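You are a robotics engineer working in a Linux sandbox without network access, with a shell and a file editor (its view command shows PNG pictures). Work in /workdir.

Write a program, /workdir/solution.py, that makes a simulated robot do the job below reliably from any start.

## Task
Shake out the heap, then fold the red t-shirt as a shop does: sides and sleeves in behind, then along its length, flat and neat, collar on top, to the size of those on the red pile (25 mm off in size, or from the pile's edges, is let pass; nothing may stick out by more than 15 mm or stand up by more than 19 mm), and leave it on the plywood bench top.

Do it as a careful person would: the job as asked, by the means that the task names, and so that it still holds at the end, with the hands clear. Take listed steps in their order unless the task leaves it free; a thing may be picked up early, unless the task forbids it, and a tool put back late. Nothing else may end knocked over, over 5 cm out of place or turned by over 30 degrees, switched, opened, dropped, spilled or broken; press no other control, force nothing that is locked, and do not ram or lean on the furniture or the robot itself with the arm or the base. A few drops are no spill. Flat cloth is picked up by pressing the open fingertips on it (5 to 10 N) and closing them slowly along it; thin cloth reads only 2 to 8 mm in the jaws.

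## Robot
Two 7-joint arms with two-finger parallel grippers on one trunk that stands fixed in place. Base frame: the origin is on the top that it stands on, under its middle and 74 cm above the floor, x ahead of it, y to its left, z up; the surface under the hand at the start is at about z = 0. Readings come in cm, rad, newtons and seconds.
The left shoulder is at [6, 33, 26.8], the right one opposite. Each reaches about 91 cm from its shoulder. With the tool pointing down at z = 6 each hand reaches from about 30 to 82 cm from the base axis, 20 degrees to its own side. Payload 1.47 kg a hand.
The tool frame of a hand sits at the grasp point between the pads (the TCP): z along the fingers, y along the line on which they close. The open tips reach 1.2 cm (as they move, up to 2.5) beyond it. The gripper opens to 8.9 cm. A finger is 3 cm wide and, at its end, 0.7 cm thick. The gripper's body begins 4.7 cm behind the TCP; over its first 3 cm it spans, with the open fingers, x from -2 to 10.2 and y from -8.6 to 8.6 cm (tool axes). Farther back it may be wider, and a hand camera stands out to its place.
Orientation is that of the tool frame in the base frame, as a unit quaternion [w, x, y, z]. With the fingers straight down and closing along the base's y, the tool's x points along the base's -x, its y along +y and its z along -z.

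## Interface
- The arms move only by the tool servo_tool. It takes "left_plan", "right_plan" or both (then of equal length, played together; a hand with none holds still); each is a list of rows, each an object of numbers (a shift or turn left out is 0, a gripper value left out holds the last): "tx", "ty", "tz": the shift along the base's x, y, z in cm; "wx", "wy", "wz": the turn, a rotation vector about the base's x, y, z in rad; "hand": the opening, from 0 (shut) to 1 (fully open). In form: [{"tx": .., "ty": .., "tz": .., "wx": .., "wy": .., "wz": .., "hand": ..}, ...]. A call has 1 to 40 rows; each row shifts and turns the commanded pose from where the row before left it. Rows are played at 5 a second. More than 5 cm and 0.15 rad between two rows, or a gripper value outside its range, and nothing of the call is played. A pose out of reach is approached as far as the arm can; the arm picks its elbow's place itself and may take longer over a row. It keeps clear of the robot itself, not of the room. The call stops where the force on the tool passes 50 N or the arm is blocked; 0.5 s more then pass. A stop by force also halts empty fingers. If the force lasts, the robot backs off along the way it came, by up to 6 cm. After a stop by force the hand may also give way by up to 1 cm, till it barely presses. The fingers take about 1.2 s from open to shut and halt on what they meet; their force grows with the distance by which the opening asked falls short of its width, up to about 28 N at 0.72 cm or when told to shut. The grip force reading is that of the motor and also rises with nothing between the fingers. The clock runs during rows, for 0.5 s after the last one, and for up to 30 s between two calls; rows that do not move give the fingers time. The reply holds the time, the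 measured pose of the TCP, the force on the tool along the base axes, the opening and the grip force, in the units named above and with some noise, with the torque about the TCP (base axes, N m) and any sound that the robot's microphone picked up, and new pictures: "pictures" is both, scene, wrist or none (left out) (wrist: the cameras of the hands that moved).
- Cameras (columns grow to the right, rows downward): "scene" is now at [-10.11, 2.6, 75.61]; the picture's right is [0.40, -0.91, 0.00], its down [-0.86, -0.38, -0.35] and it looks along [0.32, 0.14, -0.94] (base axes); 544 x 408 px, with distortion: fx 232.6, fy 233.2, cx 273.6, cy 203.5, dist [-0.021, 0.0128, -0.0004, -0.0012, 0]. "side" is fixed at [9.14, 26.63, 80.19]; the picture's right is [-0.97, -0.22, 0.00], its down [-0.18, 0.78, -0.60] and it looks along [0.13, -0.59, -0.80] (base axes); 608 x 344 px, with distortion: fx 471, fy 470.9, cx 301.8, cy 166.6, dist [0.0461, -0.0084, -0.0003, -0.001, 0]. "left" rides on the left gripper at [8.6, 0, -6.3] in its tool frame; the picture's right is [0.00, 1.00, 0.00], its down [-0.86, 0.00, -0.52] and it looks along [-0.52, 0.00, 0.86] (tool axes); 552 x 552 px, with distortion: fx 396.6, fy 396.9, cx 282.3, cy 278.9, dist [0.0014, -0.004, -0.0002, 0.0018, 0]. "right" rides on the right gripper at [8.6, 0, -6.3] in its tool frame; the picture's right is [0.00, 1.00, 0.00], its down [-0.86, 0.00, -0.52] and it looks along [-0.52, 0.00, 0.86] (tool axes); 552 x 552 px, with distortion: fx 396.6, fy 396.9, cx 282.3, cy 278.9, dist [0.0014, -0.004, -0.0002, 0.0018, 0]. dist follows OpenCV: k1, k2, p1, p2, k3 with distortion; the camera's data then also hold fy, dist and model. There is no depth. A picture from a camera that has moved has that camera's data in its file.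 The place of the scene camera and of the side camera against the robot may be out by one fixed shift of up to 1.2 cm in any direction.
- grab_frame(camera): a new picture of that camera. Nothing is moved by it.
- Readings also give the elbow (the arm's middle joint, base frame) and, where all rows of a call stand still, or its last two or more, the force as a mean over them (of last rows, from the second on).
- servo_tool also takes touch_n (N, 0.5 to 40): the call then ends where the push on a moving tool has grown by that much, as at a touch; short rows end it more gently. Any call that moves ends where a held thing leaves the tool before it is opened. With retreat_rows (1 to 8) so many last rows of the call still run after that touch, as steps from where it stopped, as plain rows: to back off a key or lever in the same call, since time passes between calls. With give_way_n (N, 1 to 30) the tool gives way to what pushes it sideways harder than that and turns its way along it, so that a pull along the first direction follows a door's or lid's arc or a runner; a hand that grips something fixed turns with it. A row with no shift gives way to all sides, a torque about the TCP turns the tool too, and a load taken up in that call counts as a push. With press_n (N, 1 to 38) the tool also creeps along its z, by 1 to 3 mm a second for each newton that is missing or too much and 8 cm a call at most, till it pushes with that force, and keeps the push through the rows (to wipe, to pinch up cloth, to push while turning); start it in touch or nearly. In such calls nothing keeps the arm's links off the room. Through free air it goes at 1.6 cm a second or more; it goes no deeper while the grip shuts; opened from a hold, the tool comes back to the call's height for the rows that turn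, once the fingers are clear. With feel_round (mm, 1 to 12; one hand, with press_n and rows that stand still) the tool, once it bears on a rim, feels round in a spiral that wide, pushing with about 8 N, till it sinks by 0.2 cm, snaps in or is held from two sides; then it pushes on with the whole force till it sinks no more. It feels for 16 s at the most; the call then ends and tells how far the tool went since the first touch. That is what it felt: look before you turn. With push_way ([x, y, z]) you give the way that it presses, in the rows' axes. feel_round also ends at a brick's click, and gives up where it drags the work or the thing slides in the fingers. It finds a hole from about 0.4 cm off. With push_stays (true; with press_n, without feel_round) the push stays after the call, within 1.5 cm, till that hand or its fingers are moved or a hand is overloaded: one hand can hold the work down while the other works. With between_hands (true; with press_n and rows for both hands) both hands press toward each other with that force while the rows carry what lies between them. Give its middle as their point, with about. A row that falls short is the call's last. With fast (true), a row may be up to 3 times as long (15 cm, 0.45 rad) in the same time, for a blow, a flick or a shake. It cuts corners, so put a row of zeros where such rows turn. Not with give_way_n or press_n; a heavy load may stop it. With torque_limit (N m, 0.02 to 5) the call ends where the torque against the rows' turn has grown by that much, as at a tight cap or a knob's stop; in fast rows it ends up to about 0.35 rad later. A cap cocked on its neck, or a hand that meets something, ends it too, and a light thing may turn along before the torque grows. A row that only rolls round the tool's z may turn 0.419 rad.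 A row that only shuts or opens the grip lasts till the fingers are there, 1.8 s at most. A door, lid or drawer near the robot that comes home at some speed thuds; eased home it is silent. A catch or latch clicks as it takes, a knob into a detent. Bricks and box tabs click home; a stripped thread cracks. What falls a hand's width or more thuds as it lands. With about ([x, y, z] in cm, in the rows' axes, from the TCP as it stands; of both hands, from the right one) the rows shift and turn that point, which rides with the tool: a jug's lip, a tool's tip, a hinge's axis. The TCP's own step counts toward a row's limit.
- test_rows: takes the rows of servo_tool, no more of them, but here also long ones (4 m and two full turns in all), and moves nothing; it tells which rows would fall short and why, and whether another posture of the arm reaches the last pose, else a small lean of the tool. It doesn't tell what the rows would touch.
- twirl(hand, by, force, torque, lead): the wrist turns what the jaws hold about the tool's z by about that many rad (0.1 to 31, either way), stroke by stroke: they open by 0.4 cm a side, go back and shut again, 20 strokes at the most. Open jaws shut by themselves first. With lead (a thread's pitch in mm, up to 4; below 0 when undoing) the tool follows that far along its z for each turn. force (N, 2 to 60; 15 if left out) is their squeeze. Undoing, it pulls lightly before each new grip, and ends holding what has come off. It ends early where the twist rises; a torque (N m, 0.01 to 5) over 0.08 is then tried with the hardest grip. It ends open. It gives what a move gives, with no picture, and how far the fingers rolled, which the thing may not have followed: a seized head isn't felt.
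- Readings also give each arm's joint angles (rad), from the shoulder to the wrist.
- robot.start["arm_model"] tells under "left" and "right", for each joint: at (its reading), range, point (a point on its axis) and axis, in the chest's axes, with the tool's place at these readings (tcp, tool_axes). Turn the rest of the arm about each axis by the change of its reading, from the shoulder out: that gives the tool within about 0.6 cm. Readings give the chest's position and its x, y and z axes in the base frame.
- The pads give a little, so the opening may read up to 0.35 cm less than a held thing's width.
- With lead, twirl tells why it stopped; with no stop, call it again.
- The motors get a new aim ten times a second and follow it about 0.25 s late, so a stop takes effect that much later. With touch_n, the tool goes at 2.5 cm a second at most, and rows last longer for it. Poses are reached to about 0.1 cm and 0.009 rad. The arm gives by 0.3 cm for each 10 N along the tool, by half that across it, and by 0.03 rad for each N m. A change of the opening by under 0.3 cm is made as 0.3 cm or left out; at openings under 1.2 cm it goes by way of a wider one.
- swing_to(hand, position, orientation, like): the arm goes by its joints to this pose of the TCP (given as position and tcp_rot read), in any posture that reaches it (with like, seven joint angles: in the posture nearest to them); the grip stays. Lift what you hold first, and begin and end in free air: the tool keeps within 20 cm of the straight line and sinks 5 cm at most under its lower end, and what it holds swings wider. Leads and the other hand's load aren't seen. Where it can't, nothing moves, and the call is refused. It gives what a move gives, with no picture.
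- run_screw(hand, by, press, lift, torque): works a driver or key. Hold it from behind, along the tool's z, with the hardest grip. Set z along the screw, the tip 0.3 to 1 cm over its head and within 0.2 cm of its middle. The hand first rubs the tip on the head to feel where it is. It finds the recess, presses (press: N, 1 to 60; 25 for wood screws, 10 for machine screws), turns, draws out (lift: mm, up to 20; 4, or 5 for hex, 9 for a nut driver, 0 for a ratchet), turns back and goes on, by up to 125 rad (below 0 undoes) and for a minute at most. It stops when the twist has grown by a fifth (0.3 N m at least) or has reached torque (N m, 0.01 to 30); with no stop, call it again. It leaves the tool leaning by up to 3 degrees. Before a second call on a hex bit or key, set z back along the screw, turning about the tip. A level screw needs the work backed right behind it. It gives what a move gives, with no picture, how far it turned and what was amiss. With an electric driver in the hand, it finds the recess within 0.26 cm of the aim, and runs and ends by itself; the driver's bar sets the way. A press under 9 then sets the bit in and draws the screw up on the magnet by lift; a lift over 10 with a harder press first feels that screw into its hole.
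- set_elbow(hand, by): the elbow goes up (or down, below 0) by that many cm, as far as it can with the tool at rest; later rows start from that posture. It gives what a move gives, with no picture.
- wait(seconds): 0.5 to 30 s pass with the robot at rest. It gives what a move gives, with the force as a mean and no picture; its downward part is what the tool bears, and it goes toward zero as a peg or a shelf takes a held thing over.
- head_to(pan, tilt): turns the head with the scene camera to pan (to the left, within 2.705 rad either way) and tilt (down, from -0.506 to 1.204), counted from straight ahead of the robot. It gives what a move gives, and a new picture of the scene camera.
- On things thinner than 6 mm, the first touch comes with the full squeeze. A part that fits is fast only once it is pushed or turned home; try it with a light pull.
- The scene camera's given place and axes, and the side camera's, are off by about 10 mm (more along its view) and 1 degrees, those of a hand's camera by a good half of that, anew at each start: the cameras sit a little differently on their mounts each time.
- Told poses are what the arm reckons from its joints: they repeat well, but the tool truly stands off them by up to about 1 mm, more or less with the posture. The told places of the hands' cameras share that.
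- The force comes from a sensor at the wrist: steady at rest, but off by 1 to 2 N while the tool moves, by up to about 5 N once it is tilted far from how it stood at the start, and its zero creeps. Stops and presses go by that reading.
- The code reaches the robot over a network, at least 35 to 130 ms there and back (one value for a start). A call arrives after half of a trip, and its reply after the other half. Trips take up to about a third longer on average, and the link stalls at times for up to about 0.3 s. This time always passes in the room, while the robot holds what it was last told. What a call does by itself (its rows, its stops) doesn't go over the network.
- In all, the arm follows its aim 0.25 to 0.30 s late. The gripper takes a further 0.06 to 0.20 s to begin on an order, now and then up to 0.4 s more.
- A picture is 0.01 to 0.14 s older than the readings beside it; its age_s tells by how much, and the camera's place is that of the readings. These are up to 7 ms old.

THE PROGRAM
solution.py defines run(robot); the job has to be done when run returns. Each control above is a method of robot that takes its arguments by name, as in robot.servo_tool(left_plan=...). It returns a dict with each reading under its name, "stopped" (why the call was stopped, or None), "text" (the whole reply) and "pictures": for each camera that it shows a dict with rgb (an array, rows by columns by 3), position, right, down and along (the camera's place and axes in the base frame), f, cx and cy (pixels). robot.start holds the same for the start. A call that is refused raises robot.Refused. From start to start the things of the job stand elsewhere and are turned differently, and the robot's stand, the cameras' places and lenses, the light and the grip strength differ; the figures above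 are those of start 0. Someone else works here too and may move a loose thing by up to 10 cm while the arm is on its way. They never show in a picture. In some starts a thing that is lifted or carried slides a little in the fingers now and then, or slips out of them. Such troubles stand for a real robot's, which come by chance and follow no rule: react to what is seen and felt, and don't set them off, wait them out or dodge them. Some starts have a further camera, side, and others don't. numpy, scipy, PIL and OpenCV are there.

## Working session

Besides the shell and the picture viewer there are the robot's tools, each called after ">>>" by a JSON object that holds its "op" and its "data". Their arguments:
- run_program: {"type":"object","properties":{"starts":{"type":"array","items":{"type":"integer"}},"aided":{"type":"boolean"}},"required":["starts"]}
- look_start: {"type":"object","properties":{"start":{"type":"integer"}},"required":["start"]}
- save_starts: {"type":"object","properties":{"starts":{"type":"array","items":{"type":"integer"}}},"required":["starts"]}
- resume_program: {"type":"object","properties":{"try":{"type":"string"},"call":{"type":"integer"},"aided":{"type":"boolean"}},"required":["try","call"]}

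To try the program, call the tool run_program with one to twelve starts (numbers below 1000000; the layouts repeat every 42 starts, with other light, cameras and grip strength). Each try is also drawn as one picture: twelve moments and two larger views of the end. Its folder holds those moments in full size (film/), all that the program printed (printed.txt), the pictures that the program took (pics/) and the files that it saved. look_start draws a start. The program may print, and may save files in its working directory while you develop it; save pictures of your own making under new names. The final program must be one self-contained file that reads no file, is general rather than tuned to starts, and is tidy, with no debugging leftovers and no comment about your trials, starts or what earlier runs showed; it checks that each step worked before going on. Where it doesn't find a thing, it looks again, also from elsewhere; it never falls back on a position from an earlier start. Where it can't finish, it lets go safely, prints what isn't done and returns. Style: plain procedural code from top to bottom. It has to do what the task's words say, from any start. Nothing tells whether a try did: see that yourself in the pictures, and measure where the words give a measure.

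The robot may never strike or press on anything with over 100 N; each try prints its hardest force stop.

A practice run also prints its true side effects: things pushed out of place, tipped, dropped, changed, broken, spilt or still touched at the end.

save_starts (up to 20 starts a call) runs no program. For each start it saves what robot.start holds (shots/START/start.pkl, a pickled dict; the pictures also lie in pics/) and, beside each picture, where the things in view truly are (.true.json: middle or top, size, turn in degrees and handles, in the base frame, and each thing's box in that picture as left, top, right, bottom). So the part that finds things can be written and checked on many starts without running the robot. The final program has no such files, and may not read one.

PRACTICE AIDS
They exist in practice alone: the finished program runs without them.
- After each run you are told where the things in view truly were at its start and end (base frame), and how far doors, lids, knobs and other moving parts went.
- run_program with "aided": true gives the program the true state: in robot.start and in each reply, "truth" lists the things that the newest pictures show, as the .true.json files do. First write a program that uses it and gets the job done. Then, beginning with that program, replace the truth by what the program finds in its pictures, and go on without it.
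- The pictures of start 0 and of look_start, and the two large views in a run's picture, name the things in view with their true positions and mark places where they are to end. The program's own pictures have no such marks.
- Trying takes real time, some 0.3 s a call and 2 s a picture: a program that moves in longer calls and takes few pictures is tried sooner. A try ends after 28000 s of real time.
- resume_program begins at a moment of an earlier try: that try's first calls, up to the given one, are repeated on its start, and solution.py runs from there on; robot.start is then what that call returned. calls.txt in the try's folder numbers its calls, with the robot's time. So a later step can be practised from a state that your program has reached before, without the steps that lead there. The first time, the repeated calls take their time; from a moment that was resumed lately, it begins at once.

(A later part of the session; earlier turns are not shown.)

```bash
cd /workdir; ls; ls dev runs; cat dev/base.py
```

```text
dev
pics
runs
shots
solution.py
start0
dev:
base.py
col.py
e1.py
e2.py
e3.py
gaps.py
kin.py
lib0.py
lib1.py
looks.py
mock0.py
mont.py
scenes0.png
scenes16.png
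scenes32.png
summ.py
t.png
t1.py

runs:
004_start11
005_start1
006_start1
006_start16
006_start2
006_start3
007_start1
007_start11
007_start13
007_start16
007_start19
007_start2
007_start3
007_start5
import time
import numpy as np
import cv2
from scipy.spatial.transform import Rotation as Rot

R0 = np.diag([-1.0, 1.0, -1.0])
S = {'cmd': {}}
OTHER = {'left': 'right', 'right': 'left'}
SIDE = {'left': 1, 'right': -1}
np.set_printoptions(suppress=True, precision=1, linewidth=200)

def log(*a):
    with open('log.txt', 'a') as f:
        print(*a, file=f)

def rot_of(q):
    return Rot.from_quat([q[1], q[2], q[3], q[0]]).as_matrix()

def quat_of(R):
    x, y, z, w = Rot.from_matrix(R).as_quat()
    return [float(w), float(x), float(y), float(z)]

def rodr(axis, a):
    x, y, z = axis
    K = np.array([[0, -z, y], [z, 0, -x], [-y, x, 0]])
    return np.eye(3) + np.sin(a) * K + (1 - np.cos(a)) * K @ K

def rz(d): return rodr((0, 0, 1), np.radians(d))
def ry(d): return rodr((0, 1, 0), np.radians(d))
def rx(d): return rodr((1, 0, 0), np.radians(d))

def tool(yaw=0, tilt=0, roll=0):
    return rz(yaw) @ ry(-tilt) @ rz(roll + 180) @ R0

def heading(h, p):
    return np.degrees(np.arctan2(p[1] - 33 * SIDE[h], p[0] - 6))

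def shirt(r):
    t = [x for x in r.get('truth', []) if x['name'] == 'red t-shirt']
    return t[0] if t else None

def note(r, tag=''):
    S['r'] = r
    S['n'] = S.get('n', -1) + 1
    t = time.time()
    log(f"#{S['n']} [{t-S.setdefault('t0',t):5.0f}] {r['clock']} {tag} {r['stopped'] or ''}")
    for h in ('left', 'right'):
        if S.get('last' + h) is None or np.abs(np.r_[r[h + '_joint angles'], r[h + '_grip_width']] - S['last' + h]).max() > 0.01:
            log(f"    {h[0]} {r[h+'_position']} F {r.get(h+'_mean force', r[h+'_wrist_force'])} w {r[h+'_grip_width']} q {[round(v,2) for v in r[h+'_joint angles']]} el {[round(v) for v in r[h+'_elbow']]}")
        S['last' + h] = np.r_[r[h + '_joint angles'], r[h + '_grip_width']]
    sh = shirt(r)
    if sh and r.get('pictures'): log('    T', sh['own_corners'], 'neck', sh['neck'], 'open', sh['lies_open'], 'top', sh['top_z'])
    return r

def pose(h):
    r = S['r']
    return np.array(r[h + '_position']), rot_of(r[h + '_tcp_rot'])

def fk(h, q):
    m = S['model'][h]
    R, t = np.eye(3), np.array([0, 0, 26.8])
    pts, axes = [], []
    for k in range(7):
        p, a = np.array(m['point'][k]), np.array(m['axis'][k])
        a = a / np.linalg.norm(a)
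        pts.append(R @ p + t); axes.append(R @ a)
        Q = rodr(a, q[k] - m['at'][k])
        t = t + R @ (p - Q @ p); R = R @ Q
    return R @ np.array(m['tcp']) + t, R @ np.array(m['tool_axes']).T, np.array(pts), np.array(axes)

def ik(h, p, R, q0=None):
    m = S['model'][h]
    lim = np.array(m['range'])
    sgn = m['axis'][0][2]
    if q0 is None:
        d = np.array(p) - 24.65 * R[:, 2] - np.array(m['point'][0])
        q0 = np.array([sgn * np.arctan2(d[1], d[0]), 0, 0, 1.6, 0, 1.0, 0])
        Q = fk(h, q0)[1].T @ R
        q0[6] = sgn * np.arctan2(Q[1, 0] - Q[0, 1], Q[0, 0] + Q[1, 1])
    q = np.array(q0, float)
    for it in range(60):
        pp, RR, pts, axes = fk(h, q)
        e = np.r_[np.array(p) - pp, 30 * Rot.from_matrix(R @ RR.T).as_rotvec()]
        if np.linalg.norm(e) < 0.03 and it > 8: break
        J = np.r_[np.cross(axes, pp - pts).T, 30 * axes.T]
        Ji = J.T @ np.linalg.inv(J @ J.T + 4 * np.eye(6))
        pull = np.zeros(7); pull[2] = -0.3 * q[2] if it < 30 else 0
        dq = Ji @ e + (np.eye(7) - np.linalg.pinv(J) @ J) @ pull
        q = np.clip(q + dq * min(1, 0.4 / (np.abs(dq).max() + 1e-9)), lim[:, 0] + 0.03, lim[:, 1] - 0.03)
    return q, float(np.linalg.norm(e))

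def swing(h, p, R, tag='swing'):
    q, err = ik(h, p, R)
    return note(S['robot'].swing_to(hand=h, position=[float(v) for v in p], orientation=quat_of(R), like=[float(v) for v in q]), tag)

def go(*legs, tag='go', step=9.0, turn=0.3, **kw):
    """legs: dicts with left/right=(p, R), left_hand/right_hand, rows"""
    hands = [h for h in ('left', 'right') if any(h in l or h + '_hand' in l for l in legs)]
    at = {h: pose(h) for h in hands}
    plans = {h: [] for h in hands}
    for l in legs:
        goal, n = {}, l.get('rows', 1)
        for h in hands:
            p, R = l.get(h, (None, None))
            goal[h] = (at[h][0] if p is None else np.array(p, float), at[h][1] if R is None else R)
            n = max(n, int(np.ceil(np.linalg.norm(goal[h][0] - at[h][0]) / l.get('step', step))), int(np.ceil(Rot.from_matrix(goal[h][1] @ at[h][1].T).magnitude() / turn)))
        for h in hands:
            d = (goal[h][0] - at[h][0]) / n
            w = Rot.from_matrix(goal[h][1] @ at[h][1].T).as_rotvec() / n
            row = {k: float(v) for k, v in zip(('tx', 'ty', 'tz', 'wx', 'wy', 'wz'), np.r_[d, w])}
            if h + '_hand' in l: row['hand'] = float(l[h + '_hand'])
            plans[h] += [dict(row) for _ in range(n)]
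        at = goal
    big = any(np.linalg.norm([r['tx'], r['ty'], r['tz']]) > 4.99 or np.linalg.norm([r['wx'], r['wy'], r['wz']]) > 0.149 for h in hands for r in plans[h])
    if big: kw['fast'] = True
    return note(S['robot'].servo_tool(**{h + '_plan': plans[h] for h in hands}, **kw), tag)

def snap(cam):
    r = S['robot'].grab_frame(camera=cam)
    S['n'] += 1
    sh = shirt(r)
    if sh: log('    T', cam, sh['own_corners'], 'neck', sh['neck'], 'open', sh['lies_open'])
    return r['pictures'][cam]

def kmat(c):
    return np.array([[c['f'], 0, c['cx']], [0, c.get('fy', c['f']), c['cy']], [0, 0, 1.0]])

def axes_of(c):
    return np.array([c['right'], c['down'], c['along']], float)

def project(c, P):
    X = (np.asarray(P, float) - c['position']) @ axes_of(c).T
    z = np.maximum(X[..., 2], 1e-3)
    x, y = X[..., 0] / z, X[..., 1] / z
    k1, k2, p1, p2, k3 = c['dist']
    r2 = np.minimum(x * x + y * y, 4.0)
    g = 1 + r2 * (k1 + r2 * (k2 + r2 * k3))
    return np.stack([c['f'] * (x * g + 2 * p1 * x * y + p2 * (r2 + 2 * x * x)) + c['cx'], c['fy'] * (y * g + p1 * (r2 + 2 * y * y) + 2 * p2 * x * y) + c['cy']], -1)

def rays(c, uv):
    n = cv2.undistortPoints(np.asarray(uv, float).reshape(-1, 1, 2), kmat(c), np.array(c['dist'], float)).reshape(-1, 2)
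    return np.c_[n, np.ones(len(n))] @ axes_of(c)

def on_plane(c, uv, z=0.3):
    d = rays(c, uv)
    return c['position'] + d * ((z - c['position'][2]) / np.minimum(d[:, 2], -1e-3))[:, None]

def redness(rgb):
    im = cv2.GaussianBlur(rgb.astype(np.float32), (0, 0), 0.8) + 4
    return np.log(im[..., 0] / im[..., 1]) + 0.55 * np.log(im[..., 2] / im[..., 1])

def red_mask(rgb):
    m = (redness(rgb) > 0.4).astype(np.uint8)
    m = cv2.morphologyEx(m, cv2.MORPH_OPEN, np.ones((3, 3), np.uint8))
    return cv2.morphologyEx(m, cv2.MORPH_CLOSE, np.ones((5, 5), np.uint8))

def blob_near(m, uv, least=150):
    n, lab, st, _ = cv2.connectedComponentsWithStats(m)
    v, u = np.nonzero(np.isin(lab, [k for k in range(1, n) if st[k, 4] >= least]))
    if not len(u): return None
    k = np.argmin((u - uv[0]) ** 2 + (v - uv[1]) ** 2)
    return (lab == lab[v[k], u[k]]).astype(np.uint8)

def pixels(m):
    v, u = np.nonzero(m)
    return np.c_[u, v].astype(float)

def tip_reach(w):
    return np.sqrt(30.25 - (w / 2 - 0.89) ** 2) - 3.0
```

```bash
cd /workdir; cat dev/e3.py; cat dev/kin.py; cat dev/mock0.py; cat dev/mont.py
```

```text
def hang_pose(h, x, y):
    for z in range(94, 60, -2):
        for tilt in (80, 90):
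            R = tool(heading(h, (x, y)), tilt)
            q, e = ik(h, (x, y, z), R)
            if e < 0.2 and q[3] > 0.55: return np.array([x, y, z], float), R

def high_pose(h, p):
    for tilt in range(10, 91, 10):
        R = tool(heading(h, p), tilt)
        q, e = ik(h, p, R)
        if e < 0.2 and q[3] > 0.75 and q[5] < 2.0: break
    return np.array(p, float), R

def lowest(c, x, y, z):
    m = blob_near(red_mask(c['rgb']), project(c, (x, y, z)))
    d = rays(c, pixels(m))
    P = c['position'] + d * ((x - c['position'][0]) / d[:, 0])[:, None]
    return P[np.argmin(P[:, 2])]

def trailing_tip(c, near, inset=2.5):
    m = blob_near(red_mask(c['rgb']), project(c, near))
    P = on_plane(c, pixels(m), 0.6)[:, :2]
    tip = P[np.argmin(P[:, 0])]
    tip = P[(P[:, 0] < tip[0] + 0.5) & (np.linalg.norm(P - tip, axis=1) < 3)].mean(0)
    d = P[np.linalg.norm(P - tip, axis=1) < 6].mean(0) - tip
    d /= np.linalg.norm(d)
    return tip + inset * d, d

def pinch_rot(h, p, close_deg):
    best = None
    for yaw in (close_deg - 90, close_deg + 90):
        for tilt in (0, 15, -15, 30, -30):
            R = tool(yaw, tilt)
            q, e = ik(h, (p[0], p[1], 2.3), R)
            cost = 50 * (e > 0.2) + abs(tilt) / 10 + abs(q[6]) + 5 * (q[3] > 3.0) + 5 * (q[3] < 0.5)
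            if best is None or cost < best[0]: best = cost, R
    return best[1]

def pinch(h, p, R, w=5.0):
    z = -R[2, 2] * tip_reach(w) + 1.5 * abs(R[2, 0])
    at = np.r_[p[:2] - tip_reach(w) * R[:2, 2], z]
    go({h: (at + [0, 0, 5], R), h + '_hand': w / 8.88}, {h: (at + [0, 0, 0.4], R), 'rows': 2}, tag='down')
    rows = [{}, {}] + [{'hand': float(v)} for v in np.linspace(w / 8.88, 0, 7)[1:]] + [{}]
    return note(S['robot'].servo_tool(**{h + '_plan': rows}, press_n=7), 'pinch')

def look_pose(h, p, z=22):
    yaw = heading(h, p)
    R = tool(yaw, 15)
    return np.array([p[0], p[1], z]), R

def run(robot):
    S['robot'] = robot; S['model'] = robot.start['arm_model']
    note(robot.start)
    sh = shirt(robot.start)
    bench = [x for x in robot.start['truth'] if x['name'].startswith('plywood')][0]['top']
    y0 = 12.0 if bench[1] > 15 else -12.0
    X = 28.0
    wait = {h: (np.array([38, 30 * SIDE[h], 30.0]), tool(-20 * SIDE[h], 0)) for h in SIDE}
    for h in SIDE: swing(h, *wait[h])
    note(robot.head_to(pan=0.0, tilt=0.85), 'head')
    c = np.array(sh['centre'])
    h = 'right' if c[1] < 0 else 'left'
    go({h: ((c[0], c[1], sh['top_z'] + 8), tool(heading(h, c))), h + '_hand': 0.55}, {h: ((c[0], c[1], sh['top_z'] - 2.0), None), 'step': 4})
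    go({h + '_hand': 0}, tag='shut')
    for k in range(3):
        p, R = hang_pose(h, X, y0)
        legs = [{h: high_pose(h, (X + 4, y0, 45)), OTHER[h]: wait[OTHER[h]], OTHER[h] + '_hand': 0.56}, {h: (p, R)}, {'rows': 2}]
        r = go(*legs, pictures='scene', tag='hang')
        low = lowest(r['pictures']['scene'], X, y0, 60)
        length = p[2] - low[2]
        log('low', low, 'length', length)
        r = go({h: high_pose(h, (X + 3, y0, length - 1))}, {h: high_pose(h, (X + 27, y0, length - 17)), 'step': 5}, pictures='scene', tag='trail')
        g, d = trailing_tip(r['pictures']['scene'], (X + 15, y0, 0))
        o = OTHER[h]
        r = go({o: look_pose(o, g - [3, 0])}, pictures='wrist', tag='look')
        g2, d = trailing_tip(r['pictures'][o], np.r_[g, 0])
        log('tip scene', g, 'wrist', g2, d)
        R = pinch_rot(o, g2, np.degrees(np.arctan2(d[1], d[0])) + 90)
        pinch(o, g2, R)
        if k == 2: break
        go({o: (pose(o)[0] + [0, 0, 8], None), h + '_hand': 0.56, 'rows': 4}, tag='let go', pictures='wrist')
        p = pose(h)[0]
        go({h: high_pose(h, (45, 30 * SIDE[h], max(p[2], 35)))}, tag='away')
        h = o
    span = length - 12
    go({h: high_pose(h, (42, SIDE[h] * 25, 62)), o: high_pose(o, (38, SIDE[o] * 15, 35))},
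       {a: ((40, y0 * 0.6 + SIDE[a] * span / 2, 66), tool(-30 * SIDE[a], 45)) for a in SIDE}, tag='both up', pictures='scene')
    note(robot.head_to(pan=0.0, tilt=0.6), 'head')
    go({a: ((40, y0 * 0.6 + SIDE[a] * (span / 2 + 10), 66), None) for a in SIDE}, step=0.5, touch_n=3, tag='stretch', pictures='both')
    note(robot.wait(seconds=0.5), 'wait')
    log(S['r']['text'])

# ---------------------------------------------------------------- the arms

def unit(v):
    return v / (np.linalg.norm(v, axis=-1, keepdims=True) + 1e-9)


def dot(a, b):
    return (a * b).sum(-1)


def tool(yaw, tilt=0.0, roll=0.0):
    """Tool axes: the fingers lean by tilt toward the heading yaw. At roll 0 the camera is on that side."""
    angles = np.stack(np.broadcast_arrays(yaw, 180.0 - np.asarray(tilt), np.asarray(roll) + 180.0), -1)
    return Rot.from_euler('ZYZ', angles.reshape(-1, 3), degrees=True).as_matrix().reshape(angles.shape[:-1] + (3, 3))


def posture(hand, p, R):
    """The elbow-up posture for arrays of tool poses: points on the links, and the joint angles."""
    shoulder = np.array([6.0, 33.0 * SIDE[hand], 26.8])
    up = np.array([0.0, 0.0, 1.0])
    along = R[..., 2]
    flange = p - 24.65 * along
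    fore = unit(p - shoulder) - 0.5 * up
    offset = 0.0
    for _ in range(8):
        offset = unit(offset + 2.0 * unit(fore - dot(fore, along)[..., None] * along))
        wrist = flange - 7.6 * offset
        d = wrist - shoulder
        span = np.linalg.norm(d, axis=-1)
        out = unit(d * [1, 1, 0])
        s = np.clip(span, 8.0, 64.85)
        rise = np.arctan2(d[..., 2], np.hypot(d[..., 0], d[..., 1])) + np.arccos((29.77 ** 2 + s * s - 35.12 ** 2) / (2 * 29.77 * s))
        bend = np.pi - np.arccos((29.77 ** 2 + 35.12 ** 2 - s * s) / (2 * 29.77 * 35.12))
        pitch = (rise - bend - 0.2225)[..., None]
        fore = np.cos(pitch) * out + np.sin(pitch) * up
    elbow = shoulder + 29.77 * (np.cos(rise)[..., None] * out + np.sin(rise)[..., None] * up)
    hinge, across = np.cross(along, offset), np.cross(up, out)
    sense = -SIDE[hand]
    q = np.stack([sense * np.arctan2(out[..., 1], out[..., 0]), np.pi / 2 - rise - 0.1773, 0 * rise, bend + 0.4,
                  sense * np.arctan2(dot(np.cross(-across, hinge), fore), dot(-across, hinge)),
                  np.arccos(np.clip(dot(fore, along), -1, 1)),
                  sense * np.arctan2(dot(np.cross(offset, R[..., 0]), along), dot(offset, R[..., 0]))], -1)
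    return shoulder, elbow, wrist, flange, span, q
import pickle, os, copy, sys
src=open('solution.py').read(); os.chdir('/tmp')
exec(src)
class M:
    class Refused(Exception): pass
    def __init__(s,i):
        s.start=pickle.load(open(f'/workdir/shots/{i}/start.pkl','rb'))
        import json; s.start['truth']=json.load(open(f'/workdir/shots/{i}/pics/000_scene.true.json'))['things']
        s.r=copy.deepcopy(s.start)
        for p in s.r['pictures'].values(): p['rgb'][200:300,230:300]=(100,20,30)
    def out(s): return copy.deepcopy(s.r)
    def swing_to(s,hand,position,orientation,like=None):
        s.r[hand+'_position']=position; s.r[hand+'_tcp_rot']=orientation; return s.out()
    def head_to(s,**k): return s.out()
    def wait(s,**k): return s.out()
    def grab_frame(s,camera): return s.out()
    def servo_tool(s,left_plan=None,right_plan=None,fast=False,**k):
        for h,pl in (('left',left_plan),('right',right_plan)):
            if pl is None: continue
            assert 1<=len(pl)<=40,len(pl)
            p=np.array(s.r[h+'_position']);R=rot_of(s.r[h+'_tcp_rot'])
            for row in pl:
                d=np.array([row.get(a,0) for a in('tx','ty','tz')]);w=np.array([row.get(a,0) for a in('wx','wy','wz')])
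                assert np.linalg.norm(d)<=(15 if fast else 5) and np.linalg.norm(w)<=(.45 if fast else .15)
                p=p+d;R=Rot.from_rotvec(w).as_matrix()@R
            s.r[h+'_position']=list(p.round(2));s.r[h+'_tcp_rot']=quat_of(R)
        print(len(pl or left_plan),end=' ')
        return s.out()
_l=lowest;_t=trailing_tip
def lowest(*a): _l(*a); return np.array([28,-12,8.])
def trailing_tip(*a): _t(*a); return np.array([30,-12.]),np.array([1,0.])
run(M(int(sys.argv[1])))
import sys, cv2, numpy as np
out=sys.argv[1]; cols=int(sys.argv[2]); scale=float(sys.argv[3]); fs=sys.argv[4:]
ims=[]
for f in fs:
    im=cv2.imread(f); im=cv2.resize(im,None,fx=scale,fy=scale,interpolation=cv2.INTER_AREA if scale<1 else cv2.INTER_CUBIC)
    cv2.putText(im,f.split('/')[-1][:-4],(3,14),0,0.5,(0,255,255),1); ims.append(im)
h=max(i.shape[0] for i in ims); w=max(i.shape[1] for i in ims)
rows=(len(ims)+cols-1)//cols
o=np.zeros((rows*h,cols*w,3),np.uint8)
for k,im in enumerate(ims):
    y=k//cols*h;x=k%cols*w;o[y:y+im.shape[0],x:x+im.shape[1]]=im
cv2.imwrite(out,o)
```

```bash
cd /workdir; ls runs/007_start2 runs/007_start2/pics runs/007_start2/film; cat shots/0/pics/000_scene.true.json; ls runs/007_start2/*.png runs/*.png 2>/dev/null
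```

```text
runs/007_start2:
calls.txt
film
film.png
log.txt
pics
printed.txt
solution.py

runs/007_start2/film:
00_0s.png
01_7s.png
02_16s.png
03_19s.png
04_30s.png
05_36s.png
06_51s.png
07_59s.png
08_70s.png
09_73s.png
10_78s.png
11_80s.png

runs/007_start2/pics:
000_left.json
000_left.png
000_right.json
000_right.png
000_scene.json
000_scene.png
000_side.json
000_side.png
004_scene.json
004_scene.png
007_scene.json
007_scene.png
008_scene.json
008_scene.png
009_left.json
009_left.png
013_left.json
013_left.png
013_right.json
013_right.png
016_scene.json
016_scene.png
017_scene.json
017_scene.png
018_right.json
018_right.png
022_left.json
022_left.png
022_right.json
022_right.png
024_scene.json
024_scene.png
025_scene.json
025_scene.png
026_left.json
026_left.png
030_scene.json
030_scene.png
031_scene.json
031_scene.png
032_left.json
032_left.png
032_right.json
032_right.png
032_scene.json
032_scene.png
{"time_s": 0.0, "things": [{"name": "plywood bench top", "top": [34.0, -22.0, 0.0], "size": [138.0, 78.0], "yaw": -90.0}, {"name": "red t-shirt", "centre": [18.6, -5.4, 4.6], "corners": [[10.6, -14.9, 0.5], [23.2, -17.1, 1.0], [27.4, 3.2, 6.8], [9.1, 4.8, 1.5]], "top_z": 14.1, "own_corners": [[8.8, -1.1, 0.2], [12.0, -3.0, 0.2], [9.0, -9.3, 3.0], [9.1, -8.0, 0.4]], "lies_open": 0.13, "neck": [24.5, -7.5, 7.9], "box": [286, 175, 363, 247]}, {"name": "washing basket", "centre": [46.3, 27.1, 4.3], "size": [30.0, 23.0, 8.5], "yaw": 151.0, "tilt": 0, "foot_top_z": [0.0, 8.5], "box": [221, 73, 319, 161]}]}runs/007_start2/film.png
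```

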